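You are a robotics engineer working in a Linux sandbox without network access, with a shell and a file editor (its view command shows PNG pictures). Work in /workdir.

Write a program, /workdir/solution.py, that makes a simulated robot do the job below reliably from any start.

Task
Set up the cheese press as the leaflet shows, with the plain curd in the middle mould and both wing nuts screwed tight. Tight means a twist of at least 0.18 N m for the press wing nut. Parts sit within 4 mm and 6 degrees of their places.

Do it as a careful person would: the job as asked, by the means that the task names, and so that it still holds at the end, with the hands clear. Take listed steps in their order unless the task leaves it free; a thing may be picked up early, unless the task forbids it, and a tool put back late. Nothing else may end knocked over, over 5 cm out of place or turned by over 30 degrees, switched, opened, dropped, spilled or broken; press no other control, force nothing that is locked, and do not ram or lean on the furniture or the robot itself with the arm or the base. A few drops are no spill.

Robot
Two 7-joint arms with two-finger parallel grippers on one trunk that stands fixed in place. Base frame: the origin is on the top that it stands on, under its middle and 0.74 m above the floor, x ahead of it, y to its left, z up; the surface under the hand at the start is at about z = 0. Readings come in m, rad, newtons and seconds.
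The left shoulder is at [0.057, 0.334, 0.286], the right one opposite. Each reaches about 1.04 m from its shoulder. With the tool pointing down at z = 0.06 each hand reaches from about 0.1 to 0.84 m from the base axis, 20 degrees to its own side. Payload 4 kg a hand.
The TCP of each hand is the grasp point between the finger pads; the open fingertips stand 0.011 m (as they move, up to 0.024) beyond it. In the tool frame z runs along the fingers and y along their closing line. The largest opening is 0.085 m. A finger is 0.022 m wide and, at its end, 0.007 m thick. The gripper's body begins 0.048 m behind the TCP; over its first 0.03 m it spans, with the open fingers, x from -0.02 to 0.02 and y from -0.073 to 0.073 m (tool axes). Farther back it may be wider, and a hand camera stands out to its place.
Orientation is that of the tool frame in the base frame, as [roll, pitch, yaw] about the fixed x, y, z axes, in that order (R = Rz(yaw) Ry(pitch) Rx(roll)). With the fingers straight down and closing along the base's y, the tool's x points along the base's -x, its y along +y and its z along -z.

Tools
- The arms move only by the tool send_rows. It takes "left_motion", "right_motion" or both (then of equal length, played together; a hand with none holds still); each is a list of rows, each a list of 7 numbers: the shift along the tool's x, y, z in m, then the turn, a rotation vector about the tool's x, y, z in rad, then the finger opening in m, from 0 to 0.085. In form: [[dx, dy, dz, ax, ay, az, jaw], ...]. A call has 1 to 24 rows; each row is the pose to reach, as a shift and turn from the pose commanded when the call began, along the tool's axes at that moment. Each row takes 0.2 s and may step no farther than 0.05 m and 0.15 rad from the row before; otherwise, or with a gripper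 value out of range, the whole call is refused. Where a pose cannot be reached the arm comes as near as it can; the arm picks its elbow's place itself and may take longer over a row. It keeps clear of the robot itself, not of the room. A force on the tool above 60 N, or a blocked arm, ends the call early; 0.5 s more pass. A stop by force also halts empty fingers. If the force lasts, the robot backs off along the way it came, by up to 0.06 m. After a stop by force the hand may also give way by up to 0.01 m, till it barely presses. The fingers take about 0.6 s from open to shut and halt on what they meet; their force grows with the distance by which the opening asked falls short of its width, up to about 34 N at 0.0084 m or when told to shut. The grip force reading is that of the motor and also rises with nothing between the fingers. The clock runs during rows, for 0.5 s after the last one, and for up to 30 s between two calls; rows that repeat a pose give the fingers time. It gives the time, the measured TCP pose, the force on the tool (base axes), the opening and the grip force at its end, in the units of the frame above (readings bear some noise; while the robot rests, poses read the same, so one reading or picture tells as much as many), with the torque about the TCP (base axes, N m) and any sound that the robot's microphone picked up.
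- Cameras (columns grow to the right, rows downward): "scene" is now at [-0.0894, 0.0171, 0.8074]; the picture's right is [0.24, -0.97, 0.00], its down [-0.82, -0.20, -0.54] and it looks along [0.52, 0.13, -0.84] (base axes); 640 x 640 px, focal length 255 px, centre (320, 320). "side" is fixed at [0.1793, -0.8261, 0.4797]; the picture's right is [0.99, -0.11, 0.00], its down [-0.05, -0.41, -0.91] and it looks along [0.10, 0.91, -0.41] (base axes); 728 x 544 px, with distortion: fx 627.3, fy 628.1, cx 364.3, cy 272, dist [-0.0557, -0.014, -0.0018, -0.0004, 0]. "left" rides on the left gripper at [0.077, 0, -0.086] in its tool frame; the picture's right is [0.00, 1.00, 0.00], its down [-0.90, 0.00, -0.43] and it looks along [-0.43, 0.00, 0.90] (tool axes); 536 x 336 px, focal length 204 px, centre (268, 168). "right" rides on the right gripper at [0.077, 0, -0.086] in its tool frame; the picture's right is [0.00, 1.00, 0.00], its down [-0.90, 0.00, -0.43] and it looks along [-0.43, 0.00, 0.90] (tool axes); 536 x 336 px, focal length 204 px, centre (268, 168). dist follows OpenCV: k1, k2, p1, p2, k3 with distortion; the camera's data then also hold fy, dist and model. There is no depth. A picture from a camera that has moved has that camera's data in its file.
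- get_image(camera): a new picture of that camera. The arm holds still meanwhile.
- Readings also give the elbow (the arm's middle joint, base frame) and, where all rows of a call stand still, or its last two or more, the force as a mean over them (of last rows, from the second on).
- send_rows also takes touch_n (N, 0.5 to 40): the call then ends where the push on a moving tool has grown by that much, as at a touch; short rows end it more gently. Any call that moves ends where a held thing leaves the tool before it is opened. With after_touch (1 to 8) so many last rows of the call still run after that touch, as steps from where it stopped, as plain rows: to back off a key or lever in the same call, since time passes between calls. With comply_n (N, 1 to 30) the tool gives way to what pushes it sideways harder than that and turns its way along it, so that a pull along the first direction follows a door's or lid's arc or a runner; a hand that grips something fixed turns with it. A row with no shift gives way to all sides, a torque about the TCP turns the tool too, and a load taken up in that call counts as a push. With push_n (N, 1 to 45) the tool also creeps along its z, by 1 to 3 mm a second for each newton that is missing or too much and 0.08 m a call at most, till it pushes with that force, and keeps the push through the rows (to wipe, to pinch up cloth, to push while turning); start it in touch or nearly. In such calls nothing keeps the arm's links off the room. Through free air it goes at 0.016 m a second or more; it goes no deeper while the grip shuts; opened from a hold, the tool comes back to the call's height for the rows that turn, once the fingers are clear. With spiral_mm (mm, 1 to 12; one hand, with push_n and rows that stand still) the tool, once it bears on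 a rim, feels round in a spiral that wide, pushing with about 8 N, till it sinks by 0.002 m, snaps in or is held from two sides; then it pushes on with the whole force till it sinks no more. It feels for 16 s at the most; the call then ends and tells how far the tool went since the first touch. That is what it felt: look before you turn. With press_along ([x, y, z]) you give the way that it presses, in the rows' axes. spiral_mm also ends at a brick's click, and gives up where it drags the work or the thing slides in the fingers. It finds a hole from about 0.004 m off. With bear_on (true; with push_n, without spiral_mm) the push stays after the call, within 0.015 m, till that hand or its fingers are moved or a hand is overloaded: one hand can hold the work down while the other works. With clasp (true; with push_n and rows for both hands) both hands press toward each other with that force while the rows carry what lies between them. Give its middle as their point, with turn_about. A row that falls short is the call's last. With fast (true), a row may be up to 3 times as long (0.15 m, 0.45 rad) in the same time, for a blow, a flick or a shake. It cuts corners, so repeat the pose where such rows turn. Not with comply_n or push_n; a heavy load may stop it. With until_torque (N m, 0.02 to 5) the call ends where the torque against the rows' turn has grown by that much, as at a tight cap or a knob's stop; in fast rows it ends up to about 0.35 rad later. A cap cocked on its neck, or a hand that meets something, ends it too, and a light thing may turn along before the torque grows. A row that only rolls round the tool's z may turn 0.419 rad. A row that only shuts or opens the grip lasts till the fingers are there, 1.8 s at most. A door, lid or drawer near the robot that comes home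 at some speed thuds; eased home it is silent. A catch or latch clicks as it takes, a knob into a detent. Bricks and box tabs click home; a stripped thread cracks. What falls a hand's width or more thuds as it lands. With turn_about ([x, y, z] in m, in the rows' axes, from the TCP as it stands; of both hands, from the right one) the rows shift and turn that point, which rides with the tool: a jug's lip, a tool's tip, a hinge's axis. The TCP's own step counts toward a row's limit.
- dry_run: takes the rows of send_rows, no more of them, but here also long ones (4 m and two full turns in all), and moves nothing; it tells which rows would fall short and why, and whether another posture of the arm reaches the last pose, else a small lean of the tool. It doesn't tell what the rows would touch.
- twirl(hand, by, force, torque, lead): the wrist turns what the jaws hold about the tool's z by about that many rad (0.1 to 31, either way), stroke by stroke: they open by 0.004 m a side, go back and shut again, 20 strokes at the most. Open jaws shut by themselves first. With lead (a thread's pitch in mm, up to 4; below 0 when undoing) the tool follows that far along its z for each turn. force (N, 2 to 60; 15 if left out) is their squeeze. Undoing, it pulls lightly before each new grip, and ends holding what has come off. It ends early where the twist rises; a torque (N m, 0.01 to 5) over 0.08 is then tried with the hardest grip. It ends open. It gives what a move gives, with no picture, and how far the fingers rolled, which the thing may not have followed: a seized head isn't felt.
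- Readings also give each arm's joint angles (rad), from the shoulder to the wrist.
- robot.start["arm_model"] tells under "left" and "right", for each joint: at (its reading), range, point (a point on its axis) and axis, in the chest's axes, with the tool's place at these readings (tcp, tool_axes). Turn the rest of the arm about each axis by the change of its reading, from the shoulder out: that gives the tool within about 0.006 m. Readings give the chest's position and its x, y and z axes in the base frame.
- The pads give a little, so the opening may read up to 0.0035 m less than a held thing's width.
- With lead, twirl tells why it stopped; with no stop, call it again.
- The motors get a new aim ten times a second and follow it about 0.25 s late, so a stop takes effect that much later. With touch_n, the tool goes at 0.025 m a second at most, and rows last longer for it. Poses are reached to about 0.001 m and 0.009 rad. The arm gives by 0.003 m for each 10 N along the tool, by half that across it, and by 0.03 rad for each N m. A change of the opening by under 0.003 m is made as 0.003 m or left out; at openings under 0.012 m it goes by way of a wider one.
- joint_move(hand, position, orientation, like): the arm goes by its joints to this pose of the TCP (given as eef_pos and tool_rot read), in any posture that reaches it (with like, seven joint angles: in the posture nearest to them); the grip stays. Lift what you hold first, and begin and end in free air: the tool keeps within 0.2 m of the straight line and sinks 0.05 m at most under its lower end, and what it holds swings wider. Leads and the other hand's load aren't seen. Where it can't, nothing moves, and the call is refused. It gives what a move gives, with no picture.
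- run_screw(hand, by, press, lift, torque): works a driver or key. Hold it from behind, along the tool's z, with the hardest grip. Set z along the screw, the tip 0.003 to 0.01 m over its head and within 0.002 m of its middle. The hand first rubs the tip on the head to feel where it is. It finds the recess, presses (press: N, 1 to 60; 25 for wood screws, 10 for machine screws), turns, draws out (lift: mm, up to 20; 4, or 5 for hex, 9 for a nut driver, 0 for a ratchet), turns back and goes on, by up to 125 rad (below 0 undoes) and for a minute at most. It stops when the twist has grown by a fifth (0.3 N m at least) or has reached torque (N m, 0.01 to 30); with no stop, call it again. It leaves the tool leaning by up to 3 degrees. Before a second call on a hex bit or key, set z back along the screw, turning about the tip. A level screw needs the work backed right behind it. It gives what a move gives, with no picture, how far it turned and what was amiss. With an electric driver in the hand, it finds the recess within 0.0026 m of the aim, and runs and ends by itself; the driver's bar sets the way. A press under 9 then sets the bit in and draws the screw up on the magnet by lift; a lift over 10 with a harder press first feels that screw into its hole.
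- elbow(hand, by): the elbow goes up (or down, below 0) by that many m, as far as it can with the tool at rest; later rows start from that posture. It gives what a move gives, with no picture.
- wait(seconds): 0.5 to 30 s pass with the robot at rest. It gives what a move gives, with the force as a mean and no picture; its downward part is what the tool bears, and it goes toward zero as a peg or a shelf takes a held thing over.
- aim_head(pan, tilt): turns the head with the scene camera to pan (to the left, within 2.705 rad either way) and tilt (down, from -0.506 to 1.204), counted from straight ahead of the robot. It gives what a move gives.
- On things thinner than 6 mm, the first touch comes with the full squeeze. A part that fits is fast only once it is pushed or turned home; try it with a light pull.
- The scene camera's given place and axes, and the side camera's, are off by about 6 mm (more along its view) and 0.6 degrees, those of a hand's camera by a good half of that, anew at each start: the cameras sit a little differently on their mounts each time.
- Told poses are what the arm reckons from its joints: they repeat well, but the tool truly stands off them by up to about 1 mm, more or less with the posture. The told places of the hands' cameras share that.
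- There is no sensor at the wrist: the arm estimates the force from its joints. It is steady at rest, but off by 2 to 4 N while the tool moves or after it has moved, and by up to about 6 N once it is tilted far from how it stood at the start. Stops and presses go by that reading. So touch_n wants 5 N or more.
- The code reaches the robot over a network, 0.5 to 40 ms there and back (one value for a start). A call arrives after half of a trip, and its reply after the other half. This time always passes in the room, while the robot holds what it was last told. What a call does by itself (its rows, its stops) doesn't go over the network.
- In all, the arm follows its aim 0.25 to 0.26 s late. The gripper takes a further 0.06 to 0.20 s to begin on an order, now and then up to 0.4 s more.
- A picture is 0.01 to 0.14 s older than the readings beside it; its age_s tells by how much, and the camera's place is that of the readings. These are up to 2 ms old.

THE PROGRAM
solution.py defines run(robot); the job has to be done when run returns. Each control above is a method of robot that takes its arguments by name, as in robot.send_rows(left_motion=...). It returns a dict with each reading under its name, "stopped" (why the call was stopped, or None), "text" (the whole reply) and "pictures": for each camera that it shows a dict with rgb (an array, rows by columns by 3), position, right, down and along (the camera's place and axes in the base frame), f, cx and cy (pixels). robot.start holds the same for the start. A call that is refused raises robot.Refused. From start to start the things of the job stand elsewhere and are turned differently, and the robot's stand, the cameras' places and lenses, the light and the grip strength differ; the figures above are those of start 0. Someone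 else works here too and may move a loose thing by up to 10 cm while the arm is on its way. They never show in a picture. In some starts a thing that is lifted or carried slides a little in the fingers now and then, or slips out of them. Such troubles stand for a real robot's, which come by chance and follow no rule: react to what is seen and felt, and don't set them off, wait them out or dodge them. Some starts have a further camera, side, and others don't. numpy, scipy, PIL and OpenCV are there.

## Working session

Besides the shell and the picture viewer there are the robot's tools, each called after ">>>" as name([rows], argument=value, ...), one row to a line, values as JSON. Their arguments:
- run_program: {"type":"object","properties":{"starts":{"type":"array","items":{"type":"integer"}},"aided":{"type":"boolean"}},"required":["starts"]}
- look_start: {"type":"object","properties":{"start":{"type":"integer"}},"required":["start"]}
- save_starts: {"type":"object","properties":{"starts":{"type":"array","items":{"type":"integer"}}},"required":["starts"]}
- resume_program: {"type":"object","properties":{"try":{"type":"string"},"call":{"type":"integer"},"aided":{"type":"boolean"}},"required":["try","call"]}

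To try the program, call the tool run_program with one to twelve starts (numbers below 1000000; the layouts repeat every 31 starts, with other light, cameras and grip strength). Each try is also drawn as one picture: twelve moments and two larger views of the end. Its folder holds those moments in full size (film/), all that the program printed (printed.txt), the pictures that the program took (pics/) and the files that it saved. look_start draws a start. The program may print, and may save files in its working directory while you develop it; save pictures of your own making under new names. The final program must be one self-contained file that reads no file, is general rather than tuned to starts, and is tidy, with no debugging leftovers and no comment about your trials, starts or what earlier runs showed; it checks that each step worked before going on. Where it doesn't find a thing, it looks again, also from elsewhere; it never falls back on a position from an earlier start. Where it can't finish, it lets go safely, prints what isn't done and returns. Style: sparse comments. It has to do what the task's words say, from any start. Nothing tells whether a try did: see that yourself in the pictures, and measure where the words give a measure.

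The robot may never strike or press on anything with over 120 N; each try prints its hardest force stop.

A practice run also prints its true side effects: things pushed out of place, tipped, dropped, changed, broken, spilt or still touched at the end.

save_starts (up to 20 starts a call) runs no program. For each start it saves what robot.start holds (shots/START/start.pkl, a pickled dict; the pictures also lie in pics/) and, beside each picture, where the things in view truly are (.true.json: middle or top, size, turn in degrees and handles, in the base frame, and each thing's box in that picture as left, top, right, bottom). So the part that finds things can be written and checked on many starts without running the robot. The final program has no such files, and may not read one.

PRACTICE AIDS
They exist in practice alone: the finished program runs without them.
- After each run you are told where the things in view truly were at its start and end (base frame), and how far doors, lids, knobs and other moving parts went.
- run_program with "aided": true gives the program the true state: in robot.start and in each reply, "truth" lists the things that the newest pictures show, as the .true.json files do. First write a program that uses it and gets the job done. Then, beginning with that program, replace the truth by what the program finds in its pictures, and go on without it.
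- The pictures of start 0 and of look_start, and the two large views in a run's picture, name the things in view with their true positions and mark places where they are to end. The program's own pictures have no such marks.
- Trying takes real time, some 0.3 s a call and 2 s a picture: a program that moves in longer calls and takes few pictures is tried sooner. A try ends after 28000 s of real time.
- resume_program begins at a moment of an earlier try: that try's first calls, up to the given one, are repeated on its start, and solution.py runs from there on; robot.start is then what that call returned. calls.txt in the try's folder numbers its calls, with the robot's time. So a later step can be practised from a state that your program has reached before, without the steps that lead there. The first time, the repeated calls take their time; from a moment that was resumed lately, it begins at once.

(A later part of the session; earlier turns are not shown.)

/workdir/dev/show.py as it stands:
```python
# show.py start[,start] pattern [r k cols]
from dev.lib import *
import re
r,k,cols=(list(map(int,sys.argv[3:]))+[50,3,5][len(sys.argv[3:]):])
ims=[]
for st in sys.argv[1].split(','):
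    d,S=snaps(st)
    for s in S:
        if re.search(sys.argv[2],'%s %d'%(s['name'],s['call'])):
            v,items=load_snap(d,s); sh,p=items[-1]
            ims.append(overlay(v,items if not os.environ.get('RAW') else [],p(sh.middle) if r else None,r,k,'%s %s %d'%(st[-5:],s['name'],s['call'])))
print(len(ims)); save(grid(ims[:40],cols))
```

>>> run_program(starts=[3,2,6,10,17,25,8,1])

```text
start 3: the program ran to its end; ended at 1596 s after 1109 calls; force stops 0; side effects: none; picture: runs/025_start3/film.png
truly, at the start (base frame, m): cheese press foot middle [0.38, 0.0, 0.088], turned -90.0 degrees; whey pan middle [0.495, 0.275, 0.014], turned -90.0 degrees; draining plate middle [0.405, 0.29, 0.016], turned -90.0 degrees; cheese mould middle [0.495, -0.21, 0.03], turned -90.0 degrees; chilli curd middle [0.404, -0.272, 0.021], turned 119.0 degrees; cheese follower middle [0.335, -0.21, 0.024], turned -90.0 degrees; cheese mould middle [0.495, -0.295, 0.03], turned -90.0 degrees; plain curd middle [0.423, -0.367, 0.021], turned -36.0 degrees; cheese follower middle [0.335, -0.295, 0.024], turned -90.0 degrees; cheese mould middle [0.495, -0.38, 0.03], turned -90.0 degrees; herb curd middle [0.415, -0.21, 0.021], turned -90.0 degrees; cheese follower middle [0.345, -0.375, 0.024], turned 175.0 degrees; wooden press bar middle [0.312, 0.27, 0.025], turned -90.0 degrees; red press bar middle [0.252, 0.27, 0.022], turned -90.0 degrees; press spring middle [0.151, -0.09, 0.012], turned -65.0 degrees; brass press washer middle [0.255, -0.196, 0.017], turned -90.0 degrees
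truly, at the end (base frame, m): cheese press foot middle [0.38, 0.0, 0.088], turned -90.0 degrees; whey pan middle [0.381, 0.0, 0.037], turned -90.0 degrees; draining plate middle [0.381, 0.0, 0.043], turned -90.0 degrees; cheese mould middle [0.381, 0.066, 0.069], turned -60.0 degrees; chilli curd middle [0.382, 0.066, 0.064], turned 128.0 degrees; cheese follower middle [0.382, 0.066, 0.093], turned -60.0 degrees; cheese mould middle [0.382, -0.001, 0.069], turned -52.0 degrees; plain curd middle [0.384, -0.001, 0.064], turned -3.0 degrees; cheese follower middle [0.382, -0.001, 0.093], turned -45.0 degrees; cheese mould middle [0.381, -0.067, 0.069], turned -15.0 degrees; herb curd middle [0.381, -0.067, 0.064], turned -90.0 degrees; cheese follower middle [0.381, -0.066, 0.093], turned -169.0 degrees; wooden press bar middle [0.38, 0.0, 0.116], turned -90.0 degrees; red press bar middle [0.38, 0.001, 0.151], turned -90.0 degrees; press spring middle [0.38, -0.127, 0.135], turned -108.0 degrees; brass press washer middle [0.381, 0.129, 0.157], turned -61.0 degrees

start 2: the program ran to its end; ended at 1601 s after 1119 calls; force stops 0; side effects: none; picture: runs/025_start2/film.png
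truly, at the start (base frame, m): cheese press foot middle [0.38, 0.0, 0.088], turned -90.0 degrees; whey pan middle [0.495, 0.275, 0.014], turned -90.0 degrees; draining plate middle [0.405, 0.29, 0.016], turned -90.0 degrees; cheese mould middle [0.495, -0.21, 0.03], turned -90.0 degrees; chilli curd middle [0.415, -0.295, 0.021], turned -90.0 degrees; cheese follower middle [0.484, -0.009, 0.024], turned -43.0 degrees; cheese mould middle [0.495, -0.295, 0.03], turned -90.0 degrees; plain curd middle [0.415, -0.38, 0.021], turned -90.0 degrees; cheese follower middle [0.335, -0.295, 0.024], turned -90.0 degrees; cheese mould middle [0.487, -0.427, 0.03], turned 77.0 degrees; herb curd middle [0.352, -0.221, 0.021], turned 88.0 degrees; cheese follower middle [0.322, -0.418, 0.024], turned 52.0 degrees; wooden press bar middle [0.312, 0.27, 0.025], turned -90.0 degrees; red press bar middle [0.252, 0.27, 0.022], turned -90.0 degrees; press spring middle [0.123, 0.028, 0.012], turned -29.0 degrees; brass press washer middle [0.255, -0.196, 0.017], turned -90.0 degrees
truly, at the end (base frame, m): cheese press foot middle [0.38, -0.001, 0.088], turned -90.0 degrees; whey pan middle [0.381, 0.0, 0.037], turned -90.0 degrees; draining plate middle [0.381, 0.0, 0.043], turned -90.0 degrees; cheese mould middle [0.382, -0.067, 0.069], turned -90.0 degrees; chilli curd middle [0.383, 0.065, 0.065], turned -80.0 degrees; cheese follower middle [0.382, 0.066, 0.093], turned -43.0 degrees; cheese mould middle [0.382, 0.066, 0.069], turned -30.0 degrees; plain curd middle [0.383, 0.001, 0.064], turned -53.0 degrees; cheese follower middle [0.381, 0.001, 0.093], turned -45.0 degrees; cheese mould middle [0.381, 0.0, 0.069], turned 137.0 degrees; herb curd middle [0.381, -0.066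, 0.064], turned 88.0 degrees; cheese follower middle [0.382, -0.066, 0.093], turned 112.0 degrees; wooden press bar middle [0.379, 0.0, 0.116], turned -90.0 degrees; red press bar middle [0.38, -0.001, 0.151], turned -90.0 degrees; press spring middle [0.379, -0.129, 0.135], turned -79.0 degrees; brass press washer middle [0.38, 0.127, 0.158], turned -61.0 degrees

start 6: the program ran to its end; ended at 1596 s after 1143 calls; force stops 0; side effects: none; picture: runs/025_start6/film.png
truly, at the start (base frame, m): cheese press foot middle [0.38, 0.0, 0.088], turned -90.0 degrees; whey pan middle [0.495, 0.275, 0.014], turned -90.0 degrees; draining plate middle [0.405, 0.29, 0.016], turned -90.0 degrees; cheese mould middle [0.501, -0.181, 0.03], turned 34.0 degrees; chilli curd middle [0.428, -0.279, 0.021], turned 85.0 degrees; cheese follower middle [0.335, -0.21, 0.024], turned -90.0 degrees; cheese mould middle [0.495, -0.295, 0.03], turned -90.0 degrees; plain curd middle [0.424, -0.412, 0.021], turned 60.0 degrees; cheese follower middle [0.348, -0.29, 0.024], turned 35.0 degrees; cheese mould middle [0.493, -0.446, 0.026], turned -92.0 degrees; herb curd middle [0.415, -0.21, 0.021], turned -90.0 degrees; cheese follower middle [0.307, -0.424, 0.024], turned 78.0 degrees; wooden press bar middle [0.312, 0.27, 0.025], turned -90.0 degrees; red press bar middle [0.252, 0.27, 0.022], turned -90.0 degrees; press spring middle [0.123, -0.029, 0.012], turned -152.0 degrees; brass press washer middle [0.255, -0.196, 0.017], turned -90.0 degrees
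truly, at the end (base frame, m): cheese press foot middle [0.38, 0.0, 0.088], turned -90.0 degrees; whey pan middle [0.38, 0.0, 0.037], turned -90.0 degrees; draining plate middle [0.38, 0.001, 0.043], turned -90.0 degrees; cheese mould middle [0.381, 0.068, 0.069], turned 64.0 degrees; chilli curd middle [0.381, 0.067, 0.065], turned 104.0 degrees; cheese follower middle [0.381, 0.067, 0.094], turned -60.0 degrees; cheese mould middle [0.381, 0.002, 0.069], turned -75.0 degrees; plain curd middle [0.38, 0.002, 0.064], turned 105.0 degrees; cheese follower middle [0.381, 0.002, 0.093], turned 79.0 degrees; cheese mould middle [0.381, -0.065, 0.069], turned -16.0 degrees; herb curd middle [0.382, -0.066, 0.064], turned -91.0 degrees; cheese follower middle [0.381, -0.065, 0.093], turned 138.0 degrees; wooden press bar middle [0.381, 0.0, 0.116], turned -90.0 degrees; red press bar middle [0.381, 0.0, 0.151], turned -90.0 degrees; press spring middle [0.38, -0.127, 0.135], turned 172.0 degrees; brass press washer middle [0.38, 0.128, 0.158], turned -54.0 degrees

start 10: the program ran to its end; ended at 1606 s after 1165 calls; force stops 0; side effects: none; picture: runs/025_start10/film.png
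truly, at the start (base frame, m): cheese press foot middle [0.38, 0.0, 0.088], turned -90.0 degrees; whey pan middle [0.491, 0.257, 0.014], turned -93.0 degrees; draining plate middle [0.405, 0.29, 0.016], turned -90.0 degrees; cheese mould middle [0.495, -0.21, 0.03], turned -90.0 degrees; chilli curd middle [0.416, -0.317, 0.021], turned -15.0 degrees; cheese follower middle [0.496, -0.123, 0.024], turned 158.0 degrees; cheese mould middle [0.495, -0.295, 0.03], turned -90.0 degrees; plain curd middle [0.415, -0.38, 0.021], turned -90.0 degrees; cheese follower middle [0.335, -0.295, 0.024], turned -90.0 degrees; cheese mould middle [0.496, -0.393, 0.03], turned -98.0 degrees; herb curd middle [0.341, -0.205, 0.021], turned 23.0 degrees; cheese follower middle [0.343, -0.399, 0.024], turned 11.0 degrees; wooden press bar middle [0.312, 0.27, 0.025], turned -90.0 degrees; red press bar middle [0.252, 0.27, 0.022], turned -90.0 degrees; press spring middle [0.14, -0.056, 0.012], turned 56.0 degrees; brass press washer middle [0.255, -0.196, 0.017], turned -90.0 degrees
truly, at the end (base frame, m): cheese press foot middle [0.379, 0.001, 0.088], turned -90.0 degrees; whey pan middle [0.379, 0.0, 0.037], turned -90.0 degrees; draining plate middle [0.379, 0.002, 0.043], turned -90.0 degrees; cheese mould middle [0.379, 0.068, 0.069], turned -60.0 degrees; chilli curd middle [0.379, 0.068, 0.065], turned 10.0 degrees; cheese follower middle [0.379, 0.068, 0.094], turned 174.0 degrees; cheese mould middle [0.38, 0.002, 0.069], turned -45.0 degrees; plain curd middle [0.379, 0.003, 0.064], turned -48.0 degrees; cheese follower middle [0.379, 0.002, 0.093], turned -45.0 degrees; cheese mould middle [0.379, -0.064, 0.069], turned -77.0 degrees; herb curd middle [0.378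, -0.063, 0.064], turned 15.0 degrees; cheese follower middle [0.379, -0.063, 0.093], turned 71.0 degrees; wooden press bar middle [0.38, 0.0, 0.116], turned -90.0 degrees; red press bar middle [0.38, 0.001, 0.151], turned -90.0 degrees; press spring middle [0.379, -0.126, 0.135], turned 39.0 degrees; brass press washer middle [0.38, 0.129, 0.158], turned -53.0 degrees

start 17: the program ran to its end; ended at 1621 s after 1151 calls; force stops 0; side effects: press curd0 broken; picture: runs/025_start17/film.png
truly, at the start (base frame, m): cheese press foot middle [0.38, 0.1, 0.088], turned -90.0 degrees; whey pan middle [0.495, 0.375, 0.014], turned -90.0 degrees; draining plate middle [0.405, 0.39, 0.016], turned -90.0 degrees; cheese mould middle [0.495, -0.11, 0.03], turned -90.0 degrees; chilli curd middle [0.427, -0.205, 0.021], turned -70.0 degrees; cheese follower middle [0.335, -0.11, 0.024], turned -90.0 degrees; cheese mould middle [0.495, -0.195, 0.03], turned -90.0 degrees; plain curd middle [0.424, -0.307, 0.021], turned 113.0 degrees; cheese follower middle [0.157, -0.041, 0.016], turned -38.0 degrees; cheese mould middle [0.504, -0.346, 0.026], turned 161.0 degrees; herb curd middle [0.474, 0.05, 0.021], turned 8.0 degrees; cheese follower middle [0.346, -0.315, 0.024], turned -34.0 degrees; wooden press bar middle [0.312, 0.37, 0.025], turned -90.0 degrees; red press bar middle [0.252, 0.37, 0.022], turned -90.0 degrees; press spring middle [0.242, 0.146, 0.02], turned -146.0 degrees; brass press washer middle [0.255, -0.096, 0.017], turned -90.0 degrees
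truly, at the end (base frame, m): cheese press foot middle [0.38, 0.1, 0.088], turned -90.0 degrees; whey pan middle [0.38, 0.1, 0.037], turned -90.0 degrees; draining plate middle [0.379, 0.101, 0.043], turned -91.0 degrees; cheese mould middle [0.381, 0.166, 0.069], turned -106.0 degrees; chilli curd middle [0.382, 0.165, 0.065], turned -55.0 degrees; cheese follower middle [0.382, 0.166, 0.093], turned -60.0 degrees; cheese mould middle [0.38, 0.101, 0.069], turned -31.0 degrees; plain curd middle [0.381, 0.101, 0.064], turned 144.0 degrees; cheese follower middle [0.381, 0.101, 0.093], turned 7.0 degrees; cheese mould middle [0.379, 0.035, 0.069], turned -136.0 degrees; herb curd middle [0.379, 0.037, 0.064], turned 23.0 degrees; cheese follower middle [0.379, 0.036, 0.093], turned 11.0 degrees; wooden press bar middle [0.38, 0.1, 0.116], turned -90.0 degrees; red press bar middle [0.38, 0.101, 0.151], turned -90.0 degrees; press spring middle [0.381, 0.227, 0.136], turned -113.0 degrees; brass press washer middle [0.381, 0.227, 0.158], turned 92.0 degrees

start 25: the program ran to its end; ended at 1546 s after 1083 calls; force stops 0; side effects: none; picture: runs/025_start25/film.png
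truly, at the start (base frame, m): cheese press foot middle [0.374, -0.062, 0.088], turned -90.0 degrees; whey pan middle [0.487, 0.214, 0.014], turned -90.0 degrees; draining plate middle [0.397, 0.228, 0.016], turned -90.0 degrees; cheese mould middle [0.482, -0.212, 0.03], turned 168.0 degrees; chilli curd middle [0.411, -0.357, 0.021], turned -90.0 degrees; cheese follower middle [0.33, -0.272, 0.024], turned -90.0 degrees; cheese mould middle [0.491, -0.356, 0.03], turned -90.0 degrees; plain curd middle [0.403, -0.489, 0.021], turned -100.0 degrees; cheese follower middle [0.331, -0.357, 0.024], turned -90.0 degrees; cheese mould middle [0.491, -0.441, 0.03], turned -90.0 degrees; herb curd middle [0.41, -0.272, 0.021], turned -90.0 degrees; cheese follower middle [0.305, -0.457, 0.024], turned 93.0 degrees; wooden press bar middle [0.304, 0.208, 0.025], turned -90.0 degrees; red press bar middle [0.244, 0.207, 0.022], turned -90.0 degrees; press spring middle [0.232, -0.028, 0.02], turned 40.0 degrees; brass press washer middle [0.25, -0.259, 0.017], turned -90.0 degrees
truly, at the end (base frame, m): cheese press foot middle [0.374, -0.062, 0.088], turned -90.0 degrees; whey pan middle [0.374, -0.061, 0.037], turned -89.0 degrees; draining plate middle [0.375, -0.061, 0.043], turned -89.0 degrees; cheese mould middle [0.374, 0.004, 0.069], turned -162.0 degrees; chilli curd middle [0.375, 0.004, 0.065], turned -54.0 degrees; cheese follower middle [0.375, 0.005, 0.094], turned -60.0 degrees; cheese mould middle [0.375, -0.06, 0.069], turned -44.0 degrees; plain curd middle [0.375, -0.06, 0.064], turned -43.0 degrees; cheese follower middle [0.375, -0.06, 0.093], turned -45.0 degrees; cheese mould middle [0.376, -0.126, 0.069], turned -44.0 degrees; herb curd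 middle [0.376, -0.127, 0.064], turned -89.0 degrees; cheese follower middle [0.376, -0.126, 0.093], turned 153.0 degrees; wooden press bar middle [0.374, -0.061, 0.116], turned -90.0 degrees; red press bar middle [0.374, -0.061, 0.151], turned -90.0 degrees; press spring middle [0.375, -0.189, 0.135], turned 6.0 degrees; brass press washer middle [0.374, 0.066, 0.158], turned -59.0 degrees

start 8: the program ran to its end; ended at 1629 s after 1145 calls; force stops 0; side effects: none; picture: runs/025_start8/film.png
truly, at the start (base frame, m): cheese press foot middle [0.38, 0.0, 0.088], turned -90.0 degrees; whey pan middle [0.495, 0.275, 0.014], turned -90.0 degrees; draining plate middle [0.405, 0.29, 0.016], turned -90.0 degrees; cheese mould middle [0.495, -0.21, 0.03], turned -90.0 degrees; chilli curd middle [0.415, -0.295, 0.021], turned -90.0 degrees; cheese follower middle [0.335, -0.21, 0.024], turned -90.0 degrees; cheese mould middle [0.495, -0.295, 0.03], turned -90.0 degrees; plain curd middle [0.415, -0.38, 0.021], turned -90.0 degrees; cheese follower middle [0.328, -0.278, 0.024], turned -53.0 degrees; cheese mould middle [0.481, -0.365, 0.03], turned 179.0 degrees; herb curd middle [0.407, -0.221, 0.021], turned 46.0 degrees; cheese follower middle [0.072, -0.127, 0.016], turned 81.0 degrees; wooden press bar middle [0.312, 0.27, 0.025], turned -90.0 degrees; red press bar middle [0.252, 0.27, 0.022], turned -90.0 degrees; press spring middle [0.129, -0.012, 0.012], turned 111.0 degrees; brass press washer middle [0.255, -0.196, 0.017], turned -90.0 degrees
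truly, at the end (base frame, m): cheese press foot middle [0.38, 0.0, 0.088], turned -90.0 degrees; whey pan middle [0.381, 0.0, 0.037], turned -90.0 degrees; draining plate middle [0.382, 0.001, 0.043], turned -90.0 degrees; cheese mould middle [0.382, 0.068, 0.069], turned -60.0 degrees; chilli curd middle [0.383, 0.066, 0.065], turned -81.0 degrees; cheese follower middle [0.382, 0.068, 0.094], turned -60.0 degrees; cheese mould middle [0.382, 0.002, 0.069], turned -45.0 degrees; plain curd middle [0.38, 0.002, 0.064], turned -67.0 degrees; cheese follower middle [0.382, 0.002, 0.093], turned -23.0 degrees; cheese mould middle [0.382, -0.065, 0.069], turned -136.0 degrees; herb curd middle [0.383, -0.065, 0.064], turned 46.0 degrees; cheese follower middle [0.383, -0.065, 0.093], turned 114.0 degrees; wooden press bar middle [0.381, 0.001, 0.116], turned -90.0 degrees; red press bar middle [0.381, 0.001, 0.151], turned -90.0 degrees; press spring middle [0.381, 0.127, 0.136], turned 160.0 degrees; brass press washer middle [0.381, 0.128, 0.158], turned -62.0 degrees

start 1: the program ran to its end; ended at 1615 s after 1181 calls; force stops 0; side effects: none; picture: runs/025_start1/film.png
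truly, at the start (base frame, m): cheese press foot middle [0.38, 0.0, 0.088], turned -90.0 degrees; whey pan middle [0.495, 0.275, 0.014], turned -90.0 degrees; draining plate middle [0.415, 0.271, 0.016], turned 92.0 degrees; cheese mould middle [0.489, -0.186, 0.03], turned 59.0 degrees; chilli curd middle [0.399, -0.267, 0.021], turned -2.0 degrees; cheese follower middle [0.335, -0.21, 0.024], turned -90.0 degrees; cheese mould middle [0.495, -0.295, 0.03], turned -90.0 degrees; plain curd middle [0.406, -0.435, 0.019], turned 93.0 degrees; cheese follower middle [0.146, -0.198, 0.016], turned 41.0 degrees; cheese mould middle [0.495, -0.38, 0.03], turned -90.0 degrees; herb curd middle [0.415, -0.21, 0.021], turned -90.0 degrees; cheese follower middle [0.31, -0.29, 0.024], turned -156.0 degrees; wooden press bar middle [0.312, 0.27, 0.025], turned -90.0 degrees; red press bar middle [0.252, 0.27, 0.022], turned -90.0 degrees; press spring middle [0.161, 0.002, 0.012], turned 82.0 degrees; brass press washer middle [0.255, -0.196, 0.017], turned -90.0 degrees
truly, at the end (base frame, m): cheese press foot middle [0.38, 0.0, 0.088], turned -90.0 degrees; whey pan middle [0.38, 0.0, 0.037], turned -90.0 degrees; draining plate middle [0.381, 0.001, 0.043], turned 90.0 degrees; cheese mould middle [0.381, 0.068, 0.069], turned 89.0 degrees; chilli curd middle [0.38, 0.069, 0.065], turned 16.0 degrees; cheese follower middle [0.381, 0.068, 0.094], turned -60.0 degrees; cheese mould middle [0.381, 0.002, 0.069], turned -45.0 degrees; plain curd middle [0.381, 0.004, 0.064], turned -166.0 degrees; cheese follower middle [0.381, -0.063, 0.093], turned 71.0 degrees; cheese mould middle [0.381, -0.064, 0.069], turned -30.0 degrees; herb curd middle [0.382, -0.064,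 0.064], turned -90.0 degrees; cheese follower middle [0.382, 0.002, 0.093], turned -126.0 degrees; wooden press bar middle [0.38, -0.001, 0.116], turned -90.0 degrees; red press bar middle [0.381, 0.0, 0.151], turned -90.0 degrees; press spring middle [0.38, -0.128, 0.135], turned 53.0 degrees; brass press washer middle [0.38, 0.127, 0.158], turned -62.0 degrees
```

```bash
cd /workdir; for s in 3 2 6 10 17 25 8 1; do echo "--- $s"; cat runs/025_start$s/printed.txt | head -5; grep -E "TROUBLE|SOUND|stop |short|caught|spiral|shift|pressed" runs/025_start$s/log.txt | cut -c1-170; done; ./lg 3 "== wing" 150 150
```

```text
--- 3
 765   shift right cost 2.6 [ 0.27 -0.12  0.04] 0 [ 0.41 -0.25  0.04] 0
 775   shift right cost 2.6 [ 0.27 -0.12  0.04] 0 [ 0.41 -0.25  0.04] 0
 786    stop stopped in row 20 (right hand): the held thing left the tool; the commanded pose is now the measured one [-0.9 -1.7  0. ] [ 0.09  0.1  -0.07]
 786   TROUBLE stopped in row 20 (right hand): the held thing left the tool; the commanded pose is now the measured one [(0.0852, 0.1), (0.0, 25.8)]
 799   TROUBLE the spring is no longer there [(0.0852, 0.0), (0.0848, 0.0)]
 801   shift right cost 5.7 [ 0.5  -0.39  0.04] 35 [ 0.47 -0.36  0.04] 40
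 809   TROUBLE the wing nut is no longer there [(0.0852, 0.1), (0.0848, 0.0)]
--- 2
 138   TROUBLE the mould is no longer there [(0.0852, 0.0), (0.0852, 0.0)]
 777   touched short [0.15 0.24 2.66]
 777   TROUBLE the fingers met something beside the wing nut [(0.0208, 0.1), (0.0852, 0.1)]
 779   shift right cost 2.7 [0.24 0.03 0.04] 0 [0.37 0.21 0.04] 0
 787   shift right cost 2.7 [0.24 0.03 0.04] 0 [0.37 0.21 0.04] 0
--- 6
 104    stop stopped in row 6 (left hand): the held thing left the tool; the commanded pose is now the measured one [-0.4 -0.6 -1.8] [ 0.18 -0.06 -0.2 ]
 104   TROUBLE stopped in row 6 (left hand): the held thing left the tool; the commanded pose is now the measured one [(0.0432, 0.1), (0.0853, 0.1)]
 774   touched short [ 0.37 -0.53  8.21]
 774   TROUBLE the fingers met something beside the wing nut [(0.0211, 0.0), (0.0853, 0.1)]
 776   shift right cost 2.2 [ 0.23 -0.02  0.04] 0 [ 0.37 -0.24  0.04] 0
 784   shift right cost 2.2 [ 0.22 -0.02  0.04] 0 [ 0.37 -0.24  0.04] 0
--- 10
 303    stop stopped in row 4 (right hand): the held thing left the tool; the commanded pose is now the measured one [-0.6  0.  -2.8] [0.07 0.12 0.1 ]
 303   TROUBLE stopped in row 4 (right hand): the held thing left the tool; the commanded pose is now the measured one [(0.0852, 0.1), (0.036, 0.0)]
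 793   shift left cost 2.2 [0.22 0.03 0.04] 0 [0.39 0.21 0.04] 0
 799   shift left cost 2.2 [0.22 0.03 0.03] 0 [0.39 0.21 0.04] 0
 808    stop stopped in row 4 (left hand): the held thing left the tool; the commanded pose is now the measured one [-0.6 -0.1 -0.6] [ 0.06 -0.18 -0.13]
 808   TROUBLE stopped in row 4 (left hand): the held thing left the tool; the commanded pose is now the measured one [(0.0, 33.4), (0.0852, 0.2)]
 820   TROUBLE the wing nut lies otherwise than it seemed [(0.0848, 0.0), (0.0852, 0.2)]
 822   shift left cost 2.2 [0.22 0.02 0.03] 0 [0.4  0.21 0.04] 0
 828   shift left cost 2.2 [0.22 0.02 0.03] 0 [0.4  0.21 0.04] 0
--- 17
 259    stop stopped in row 1 (right hand): the held thing left the tool; the commanded pose is now the measured one [-0.2  0.4  0.1] [-0.11 -0.29  0.14]
 260   TROUBLE the fingers missed the chilli curd [(0.0853, 0.0), (0.0369, 1.0)]
--- 25
 701   dry left hand would fall short: row 3 (row 3: the arm would meet the other arm; short by 0.013 m and 0.0 rad; no clear posture reaches the last pose from here; it 
 701   TROUBLE the washer is out of reach this way [(0.0853, 0.1), (0.0853, 0.0)]
 711   dry left hand would fall short: row 3 (row 3: the arm would meet the other arm; short by 0.013 m and 0.0 rad; no clear posture reaches the last pose from here; it 
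 711   TROUBLE the washer is out of reach this way [(0.0853, 0.1), (0.0853, 0.0)]
--- 8
 103    stop stopped in row 5 (left hand): the held thing left the tool; the commanded pose is now the measured one [-1.  -0.1 -0.2] [-0.01 -0.01 -0.03]
 103   TROUBLE stopped in row 5 (left hand): the held thing left the tool; the commanded pose is now the measured one [(0.0432, 0.1), (0.0853, 0.1)]
--- 1
 290   TROUBLE the plain curd lies otherwise than it seemed [(0.0853, 0.0), (0.0853, 0.1)]
 533   TROUBLE the spring lies otherwise than it seemed [(0.0853, 0.2), (0.0853, 0.1)]
 777   shift left cost 2.6 [ 0.21 -0.1   0.03] 0 [0.39 0.22 0.04] 0
 783   shift left cost 2.6 [ 0.21 -0.1   0.03] 0 [0.39 0.22 0.04] 0
 810   touched short [ 0.56 -0.05 35.99]
 810   TROUBLE the fingers met something beside the wing nut [(0.0207, 0.0), (0.0847, 0.0)]
 812   shift right cost 3.2 [0.39 0.22 0.04] 0 [0.42 0.22 0.04] 0
 821   shift right cost 3.2 [0.39 0.22 0.04] 0 [0.42 0.22 0.04] 0
 718 == wing nut [128.    0.  151.5]
 718   plan right cost 2.7 lean 0 [0.75 1.85 0.65 0.51] [0.72 1.26 1.22 2.23]
 728   seen wing nut 0.50 moved [1.45 1.05 1.55] z 9.0 tilt 0.0
 728   there 0.46
 733   there 0.43
 735   grip 15.6 [ 0.35 -0.35 -0.32] F 27.9
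 746   in hand 0.44 0.39 [ 0.26 -0.21 -0.04 -0.43] [-5.22 -0.16  7.46 -6.17] w 15.6
 746   seat [0.71 0.85 0.48] -0.00 support [0.53 0.53 0.44]
 747    settle 0 [ 0.16  0.28 -0.7   0.16  0.28 -0.7 ]
 748   on rod True [ 0.54 -0.18 -0.2 ]
 749   turned [-1.06 -0.48 -1.8 ] [-1.6 -4.8  5.3] 0.065 0.0144
 751   pulled True [0. 0. 0.] [-1.2 -3.6 -0.4]
 765   nut [-0.09 -0.33  1.78] z 161.0 yaw 22 judge 0.54
 765 == wing nut [-128.     0.   151.5]
 765   plan left cost 226.7 lean 0 [ 0.81  1.69  0.73 -1.55] [ 0.72  1.26  1.22 -2.22]
 765   shift right cost 2.6 [ 0.27 -0.12  0.04] 0 [ 0.41 -0.25  0.04] 0
 775   seen wing nut 0.49 moved [0.72 1.12 0.06] z 5.4 tilt 0.0
 775   there 0.40
 775   shift right cost 2.6 [ 0.27 -0.12  0.04] 0 [ 0.41 -0.25  0.04] 0
 781   there 0.41
 783   grip 3.6 [-0.11  0.46 -0.18] F 28.7
 786    stop stopped in row 20 (right hand): the held thing left the tool; the commanded pose is now the measured one [-0.9 -1.7  0. ] [ 0.09  0.1  -0
 786   TROUBLE stopped in row 20 (right hand): the held thing left the tool; the commanded pose is now the measured one [(0.0852, 0.1), (0.0, 25.8)]
 792   set down [ 0.26 -0.12  0.02]
 792   plan left cost 2.4 lean 0 [ 0.81  1.7   0.73 -1.53] [ 0.72  1.26  1.22 -2.22]
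 799   seen spring 0.00 moved [ 6.21 -3.75 -0.96] z 3.2 tilt 22.0
 799   there 0.01
 799   TROUBLE the spring is no longer there [(0.0852, 0.0), (0.0848, 0.0)]
 801   shift right cost 5.7 [ 0.5  -0.39  0.04] 35 [ 0.47 -0.36  0.04] 40
 809   seen wing nut 0.00 moved [-0.91 -6.53 -1.65] z 31.7 tilt 139.1
 809   there 0.00
 809   TROUBLE the wing nut is no longer there [(0.0852, 0.1), (0.0848, 0.0)]
 837 stock [('wing nu', 378, -195, 16, 0, 0.48), ('wing nu', 601, -246, 15, 17, 0.31)]
 837   plan right cost 9.8 lean 0 [ 0.64  2.19  0.47 -0.13] [0.39 1.91 0.96 2.24]
 843   seen wing nut 0.57 moved [ 0.38 -0.95  0.63] z 7.9 tilt 0.0
 843   there 0.50
 848   there 0.42
 850   grip 15.6 [0.16 0.29 0.11] F 26.7
 861   in hand 0.42 0.40 [-0.11 -0.02 -0.03  3.04] [ 3.76  0.1  -5.94 15.97] w 15.6
 861   seat [0.54 0.26 0.1 ] -0.00 support [0.61 0.5  0.24]
 865    settle 3 [-0.15 -0.07  0.27 -0.15 -0.07  0.27]
 866   on rod True [ 0.27  0.22 -1.93]
 867   turned [ 2.47  0.02 -2.73] [-4.6 -1.6  5.5] -0.469 0.0156
 869   pulled True [0.  0.1 0.1] [-3.5 -1.1 -1.6]
 877   nut [ 0.5  -0.06  0.62] z 158.6 yaw 0 judge 0.54
 877 == tighten
 883   nut [-0.05 -0.51 -0.49] z 159.6 yaw -0 judge 0.59
 888      twist [0.03 0.03 0.03]
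 891     stroke False 1.13 total 0.4 twist 0.00 w 15.6 [ 0.26 -0.58 -0.08] [-1.8 -0.9 -1. ] q7 -1.34
 897     stroke False 3.15 total 1.4 twist 0.00 w 15.6 [-0.24 -0.48 -0.98] [-4.7 -3.  -0.1] q7 -1.65
 903     stroke False 3.14 total 2.4 twist 0.00 w 15.6 [-0.24 -0.48 -0.58] [-2.1 -5.  -0.8] q7 -1.68
 909     stroke False 3.14 total 3.4 twist 0.00 w 15.6 [ 0.36 -0.48 -0.08] [ 0.  -4.8 -0.2] q7 -1.76
 915     stroke False 3.15 total 4.4 twist 0.00 w 14.4 [ 0.66 -0.68 -0.48] [ 0.3 -3.8 -0.8] q7 -1.77
 921     stroke False 3.14 total 5.4 twist 0.00 w 14.4 [ 0.26 -0.38 -0.28] [ 0.2 -3.7 -0.4] q7 -1.79
 927     stroke False 3.14 total 6.4 twist 0.00 w 14.4 [ 0.46 -0.78 -0.08] [ 0.6 -3.9  0. ] q7 -1.81
 933     stroke False 3.14 total 7.4 twist 0.00 w 14.4 [ 0.26 -0.58 -0.38] [-1.6 -4.9 -0.3] q7 -1.82
 939     stroke False 3.14 total 8.4 twist 0.00 w 14.4 [ 0.16 -0.28 -0.38] [-2.  -2.3 -0.6] q7 -1.84
 945     stroke False 3.14 total 9.4 twist 0.00 w 14.4 [-0.54  0.02 -0.68] [-4.8 -1.8 -0.1] q7 -1.87
 951     stroke False 3.14 total 10.4 twist 0.00 w 14.4 [-0.24 -0.08 -0.28] [-3.2 -1.4 -0.5] q7 -1.88
 955      twist [-0.03 -0.04 -0.04]
 963   nut [-1.05  0.07 -1.51] z 156.8 yaw 1 judge 0.47
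 968      twist [0.08 0.08 0.07]
 972     stroke False 3.92 total 1.2 twist 0.00 w 15.6 [-0.19  0.65 -0.98] [-0.5  1.2 -3.4] q7 -1.67
 978     stroke False 3.15 total 2.2 twist 0.00 w 15.6 [ 0.31  0.35 -0.18] [ 1.2 -0.7 -0.5] q7 -1.79
 986      twist [-0.14 -0.14 -0.12]
 986     stroke True 1.26 total 2.7 twist -0.21 w 15.6 [0.31 0.55 0.12] [-2.  -1.6 -0.5] q7 -0.30
 987     stroke False 1.88 total 3.2 twist 0.00 w 15.6 [ 0.71  0.45 -0.08] [-2.6 -1.8 -0.8] q7 -1.81
 993     stroke False 3.14 total 4.2 twist 0.00 w 15.6 [ 0.41  0.65 -0.38] [-1.1  1.2 -0.6] q7 -1.83
 999     stroke False 3.14 total 5.2 twist 0.00 w 15.6 [-0.09  0.65 -0.08] [-2.4  0.6  0.2] q7 -1.87
1005     stroke False 3.14 total 6.2 twist 0.00 w 15.6 [ 0.11  0.45 -0.58] [-3.   3.5 -0.5] q7 -1.89
1013      twist [-0.09 -0.1  -0.09]
1013     stroke True 2.57 total 7.1 twist -0.17 w 15.6 [-0.49  0.25 -0.08] [-2.5 -1.6  0. ] q7 -1.47
1014     stroke False 0.57 total 7.2 twist 0.00 w 15.6 [-0.19  0.45 -0.18] [-1.4 -1.   0.5] q7 -1.92
1020     stroke False 3.14 total 8.2 twist 0.00 w 15.6 [-0.29  0.45 -0.28] [-1.8 -0.8 -0.7] q7 -1.95
1026     stroke False 3.13 total 9.2 twist 0.00 w 15.6 [ 0.01  0.75 -0.18] [-1.4  1.  -0.5] q7 -1.94
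1032     stroke False 3.15 total 10.2 twist 0.00 w 15.6 [-0.09  0.55 -0.48] [-1.7  2.4 -1.3] q7 -1.94
1038     stroke False 3.14 total 11.3 twist 0.00 w 14.4 [ 0.41  0.25 -0.18] [-2.2 -0.5 -1.4] q7 -1.93
1046      twist [0.3  0.27 0.26]
1046     stroke True 0.09 total 11.3 twist 0.20 w 14.8 [-0.29 -0.15 -0.08] [-0.6 -2.1 -0.7] q7 0.64
1050      twist [0.35 0.34 0.36]
1050     stroke True 0.02 total 11.3 twist 0.27 w 15.2 [-0.49 -0.05 -0.08] [-2.  -2.2 -0.1] q7 0.62
1054      twist [0.44 0.45 0.47]
1054     stroke True 0.00 total 11.3 twist 0.38 w 15.2 [-0.59  0.05 -0.08] [-1.1 -0.9 -0.3] q7 0.62
1058      twist [-0.04 -0.03 -0.04]
1065   nut [-0.44 -0.74 -1.4 ] z 150.7 yaw 23 judge 0.49
1070      twist [0.05 0.07 0.06]
1077      twist [0.39 0.41 0.42]
1077     stroke True 3.47 total 1.1 twist 0.35 w 14.8 [ 0.08  0.09 -0.38] [-1.2 -1.9 -0.7] q7 -1.78
1081      twist [0.07 0.08 0.07]
1088   nut [-0.54 -0.44 -0.8 ] z 148.3 yaw 28 judge 0.49
1093      twist [0.03 0.03 0.03]
1099      twist [0.12 0.14 0.15]
1099     stroke True 0.45 total 0.1 twist 0.11 w 14.8 [-0.02  0.27  0.02] [-0.2 -1.9  1.3] q7 0.69
1103      twist [0.52 0.51 0.51]
1103     stroke True 0.01 total 0.1 twist 0.48 w 14.8 [-0.12  0.27  0.02] [-1.2 -0.3 -0.1] q7 0.68
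1107      twist [0.03 0.03 0.02]
1109 end t 1595.9
```

View /workdir/runs/025_start3/film.png

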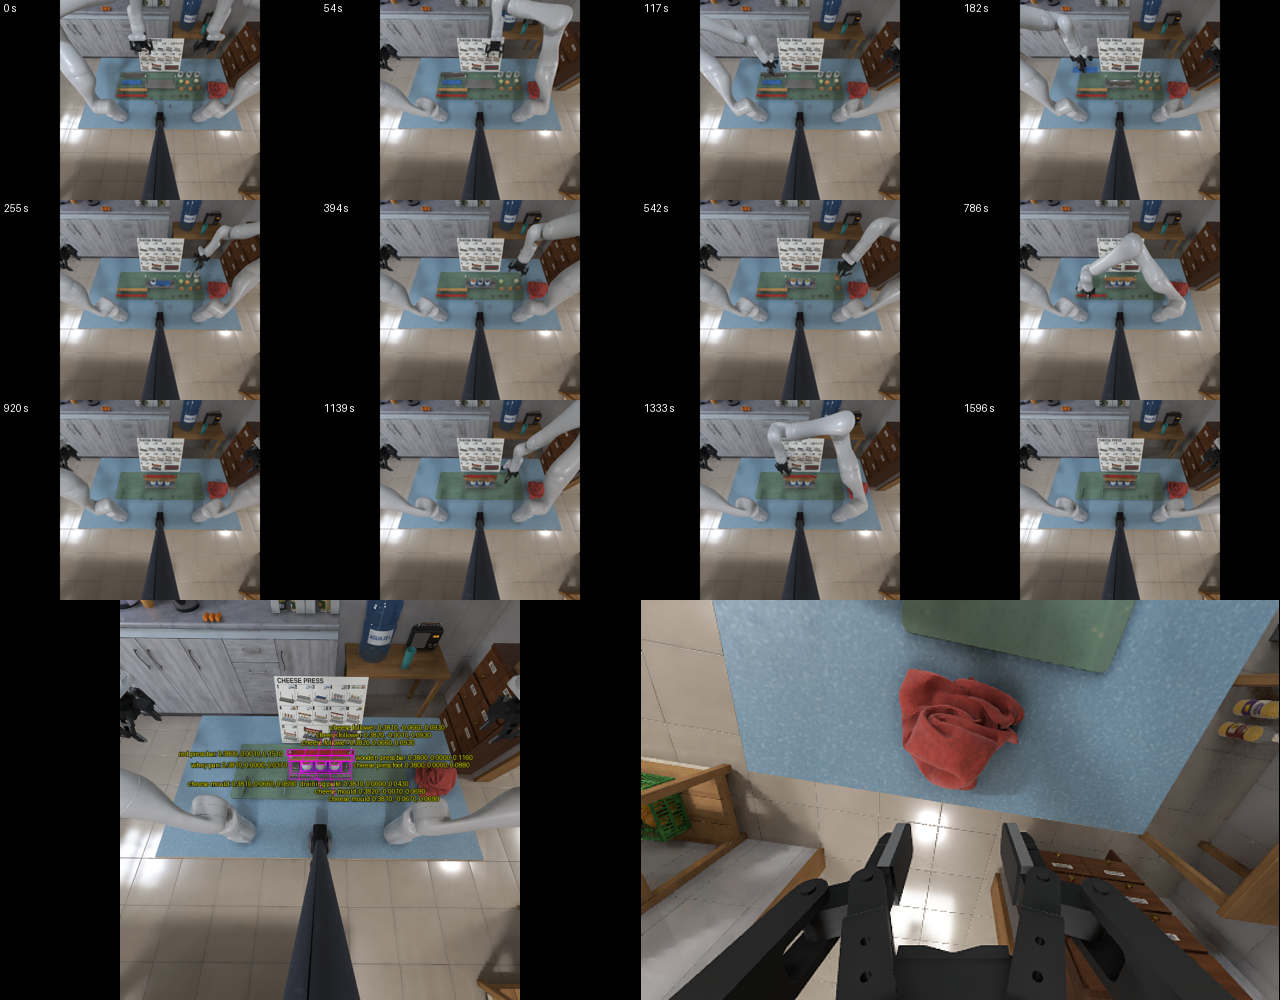

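```bash
cd /workdir; ./lg 17 "== chilli" 22 170; grep -n "" runs/025_start17/calls.txt | sed -n 256,264p | cut -c1-250; for s in 3 2 6 10 17 25 8 1; do echo "--- $s"; grep -E "grip (3[4-9]|4[0-2])\." runs/025_start$s/log.txt | awk '{printf "%s/%s ", $3, $NF}'; echo; sed -n '/== tighten/,$p' runs/025_start$s/log.txt | grep -E " nut |stroke" | awk '/ nut /{printf "%s | ", last; next}{last=$6" "$8}END{print last}'; done
```

```text
 246 == chilli curd [0. 0. 4.]
 246   plan right cost 2.3 lean 0 [0.66 2.05 0.57 1.22] [0.89 1.25 1.06 1.13]
 252   seen chilli curd 0.90 moved [-0.22 -0.11 -0.39] z 7.9 tilt 0.1
 252   there 0.78
 257   there 0.76
 259    stop stopped in row 1 (right hand): the held thing left the tool; the commanded pose is now the measured one [-0.2  0.4  0.1] [-0.11 -0.29  0.14]
 260   grip 36.9 [-0.11 -0.18 -0.14] F 1.0
 260   TROUBLE the fingers missed the chilli curd [(0.0853, 0.0), (0.0369, 1.0)]
 262   plan right cost 2.3 lean 0 [ 0.66  2.05  0.57 -1.92] [ 0.89  1.25  1.06 -2.01]
 269   seen chilli curd 0.81 moved [-1.15  1.46 -4.68] z 3.3 tilt 0.1
 269   there 0.70
 274   there 0.53
 276   grip 35.7 [-0.19 -0.18 -0.41] F 2.3
 288   in hand 0.46 0.45 [ 0.12 -0.05 -0.64 -3.34] [-1.78  0.   -1.21 -0.32] w 35.7
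 288   seat [0.55 0.63 0.04] -0.00 support [0.8  0.77 0.69]
 293    settle 4 [0.06 0.45 0.37 0.06 0.45 0.37]
 294   enter False [-0.01  0.28 30.97] depth 39.0 release 29.5 [-0.2  0.6  0.7]
 294   down [-0.01  0.28 30.97] [-0.2  0.6  0.7]
 304   placed [ 1.89  0.78 -0.22] yaw -0.00 tilt 0.3 judge 0.62
 304 == plain curd [0. 0. 4.]
 304   plan right cost 2.1 lean 0 [ 0.64  2.12  0.53 -1.45] [ 0.79  1.48  0.95 -1.48]
 312   seen plain curd 0.88 moved [-0.42  0.19  0.13] z 8.0 tilt 0.2
256:256 373.2 s wait
257:257 373.2 s get_image
258:258 375.0 s send_rows
259:259 376.7 s send_rows
260:260 377.4 s send_rows
261:261 378.2 s send_rows
262:262 378.9 s send_rows
263:263 386.1 s send_rows
264:264 387.2 s send_rows
--- 3
38.0/3.3 38.0/3.9 38.0/3.5 
 | 10.4 0.00 | 11.3 0.38 | 1.1 0.35 | 0.1 0.48
--- 2
38.0/4.3 38.0/3.5 38.4/3.4 
 | 7.4 0.00 | 11.4 0.37 | 3.6 0.39 | 0.2 0.31
--- 6
38.1/3.2 38.4/3.5 38.4/3.7 
 | 8.2 0.00 | 11.1 0.34 | 2.6 0.35 | 0.1 0.35
--- 10
37.2/4.0 36.8/11.5 36.8/2.7 37.2/3.2 
 | 8.2 0.00 | 11.2 0.35 | 2.5 0.40 | 0.1 0.38
--- 17
36.9/1.0 35.7/2.3 36.3/5.5 36.0/6.5 
 | 7.2 0.00 | 11.4 0.35 | 3.5 0.32 | 0.2 0.39
--- 25
37.5/3.3 37.5/3.3 38.1/4.3 
 | 8.2 0.00 | 11.1 0.36 | 2.5 0.33 | 0.2 0.31
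--- 8
38.2/4.4 38.2/3.7 38.5/3.1 
 | 8.4 0.00 | 11.6 0.33 | 2.6 0.40 | 0.2 0.48
--- 1
37.1/3.7 37.1/4.3 37.1/4.2 
 | 8.2 0.00 | 11.2 0.49 | 2.5 0.32 | 0.2 0.32
```

```bash
cd /workdir; RAW=1 ./py dev/show.py 17 'chilli curd' 45 3 5; for d in runs/0[12]*_start*; do [ -f $d/log.txt ] && { a=$(grep -E "grip (3[4-9]|4[0-2])\." $d/log.txt | awk '{printf "%s/%s ", $3, $NF}'); b=$(grep -E "grip (4[5-9]|5[0-9]|6[0-9]|1[4-9])\." $d/log.txt | head -9| awk '{printf "%s/%s ", $3, $NF}'); [ -n "$a" ] && echo "$d $a | $b"; }; done; ls dev; ls runs | head -60
```

```text
9
runs/015_start3 38.4/0.0 38.8/2.6 38.8/1.7  | 62.0/27.1 52.8/28.5 50.4/18.8 52.0/18.3 50.4/19.0 
runs/017_start10 37.6/3.5 37.2/3.3 37.2/3.6  | 62.0/34.5 53.2/36.6 50.0/20.7 50.0/20.5 51.6/20.1 50.4/20.6 16.8/35.6 16.8/32.9 
runs/017_start2 38.0/3.4 38.4/4.0 38.4/3.5  | 62.0/17.2 52.8/18.6 52.0/20.0 52.0/20.6 50.8/5.4 50.8/4.1 50.8/4.4 50.8/4.2 52.0/19.9 
runs/017_start3 37.6/3.3 37.6/3.6 37.6/3.6  | 62.0/27.1 52.8/28.9 50.4/18.1 52.0/18.5 50.4/18.9 
runs/022_start10 37.6/3.5 37.2/3.8  | 62.0/34.6 52.8/36.5 52.0/16.7 50.0/16.4 51.6/16.5 
runs/022_start2 38.0/3.3 38.4/4.0  | 62.0/17.9 52.8/19.2 52.0/20.1 50.4/5.7 52.0/19.4 
runs/022_start25 37.5/3.3  | 62.0/25.1 52.7/26.2 52.1/17.4 50.5/17.4 52.1/17.3 
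runs/022_start3 37.6/3.6 37.6/3.2  | 62.0/27.0 52.8/29.6 52.0/18.6 52.0/19.2 50.4/19.3 
runs/022_start8 38.2/3.9 38.2/4.0  | 61.9/17.2 52.9/17.4 51.8/18.6 51.8/19.5 51.8/19.1 
runs/023_start10 37.2/3.7 37.2/3.0 37.2/3.4  | 62.0/34.7 52.8/37.1 52.0/20.7 51.6/20.7 51.2/18.5 19.6/31.8 16.8/33.7 16.8/35.8 15.6/34.8 
runs/023_start17 37.2/2.9 37.2/4.1 36.0/5.8  | 62.0/35.0 52.7/36.8 50.5/16.9 50.5/20.1 50.8/20.1 19.2/31.3 19.5/31.8 16.1/33.2 16.1/32.1 
runs/023_start2 38.0/4.1 38.0/3.8 38.4/4.0 39.3/20.7  | 62.0/17.5 53.2/18.7 52.0/20.5 50.4/6.2 50.8/19.5 19.6/16.9 19.6/16.1 16.8/19.3 15.6/17.3 
runs/023_start25 37.5/2.7 37.5/2.6 38.1/4.1  | 62.0/24.4 62.0/24.5 52.7/25.9 52.1/17.3 50.5/17.9 52.1/17.5 19.2/29.9 16.7/23.6 16.1/22.9 
runs/023_start3 37.6/3.3 37.6/3.4 37.6/3.4 39.2/33.5  | 62.0/27.3 52.8/28.9 50.4/19.3 50.4/18.9 50.4/18.8 19.2/24.5 16.8/28.4 16.0/25.8 15.6/27.4 
runs/023_start6 38.1/3.2 38.4/4.2 38.4/4.1 39.1/21.5 39.1/21.1  | 61.9/18.1 52.7/19.7 50.7/21.1 52.0/21.2 51.7/20.6 19.0/21.4 19.0/16.8 16.7/17.7 16.0/16.9 
runs/025_start1 37.1/3.7 37.1/4.3 37.1/4.2  | 61.9/35.6 52.7/37.0 50.3/16.7 50.0/17.0 52.0/16.9 19.0/34.1 19.7/33.5 16.7/36.4 16.7/36.1 
runs/025_start10 37.2/4.0 36.8/11.5 36.8/2.7 37.2/3.2  | 62.0/34.5 53.2/36.7 52.0/16.2 50.0/16.5 51.6/20.0 19.6/33.2 16.8/32.7 16.4/36.0 15.6/35.5 
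runs/025_start17 36.9/1.0 35.7/2.3 36.3/5.5 36.0/6.5  | 62.0/34.4 52.7/36.4 50.5/16.7 49.9/17.3 50.8/23.5 19.2/30.8 19.5/32.9 15.5/33.5 16.1/30.3 
runs/025_start2 38.0/4.3 38.0/3.5 38.4/3.4  | 62.0/17.1 53.2/18.4 52.0/19.7 50.8/20.3 52.0/19.8 19.6/17.0 16.8/17.1 15.6/14.4 15.6/16.6 
runs/025_start25 37.5/3.3 37.5/3.3 38.1/4.3  | 62.0/25.5 53.3/26.5 50.8/17.5 50.5/17.3 52.1/17.2 19.2/29.9 19.5/23.8 16.7/24.0 16.1/21.9 
runs/025_start3 38.0/3.3 38.0/3.9 38.0/3.5  | 62.0/27.9 52.8/28.9 52.0/18.9 52.0/19.0 50.0/19.1 19.2/24.9 19.6/26.1 16.8/28.7 16.8/27.8 
runs/025_start6 38.1/3.2 38.4/3.5 38.4/3.7  | 61.9/18.4 52.7/19.6 53.0/20.0 52.0/21.6 52.0/21.1 52.0/20.8 19.0/16.4 16.7/20.2 16.0/16.0 
runs/025_start8 38.2/4.4 38.2/3.7 38.5/3.1  | 61.9/16.9 52.9/18.0 53.3/16.8 51.8/19.3 51.8/19.0 51.8/18.8 19.1/15.3 19.4/16.0 15.5/14.7 
ba.py
bench0.py
bench1.py
cal.py
cal8.py
col.py
det.py
dims.py
ed.py
fing.py
fol.py
ik.py
job0.py
kin.py
lib.py
lib0.py
meas.py
p15_grip.py
p1_geom.py
p2_vision.py
p3_parts.py
p4_find.py
p5_arm.py
p6_job.py
raw.py
show.py
v.py
x_dev.py
x_elbow.py
x_fric.py
x_nut.py
x_survey.py
x_survey2.py
003_start3
004_start3
005_start112
005_start147
005_start24
005_start28
005_start31
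005_start36
005_start43
005_start69
007_start17
007_start2
007_start25
008_start0
009_start0
010_start0
011_start2
011_start3
012_start2
012_start3
013_start3
014_start3
015_start3
016_start3
017_start10
017_start2
017_start3
017_start8
018_start2
019_start2
020_start2
021_start2
022_start10
022_start17
022_start2
022_start25
022_start3
022_start8
023_start1
023_start10
023_start17
023_start2
023_start25
023_start3
023_start6
023_start8
024_start310
024_start311
024_start314
024_start315
024_start317
024_start319
024_start321
024_start322
024_start323
024_start324
024_start325
024_start326
025_start1
025_start10
```

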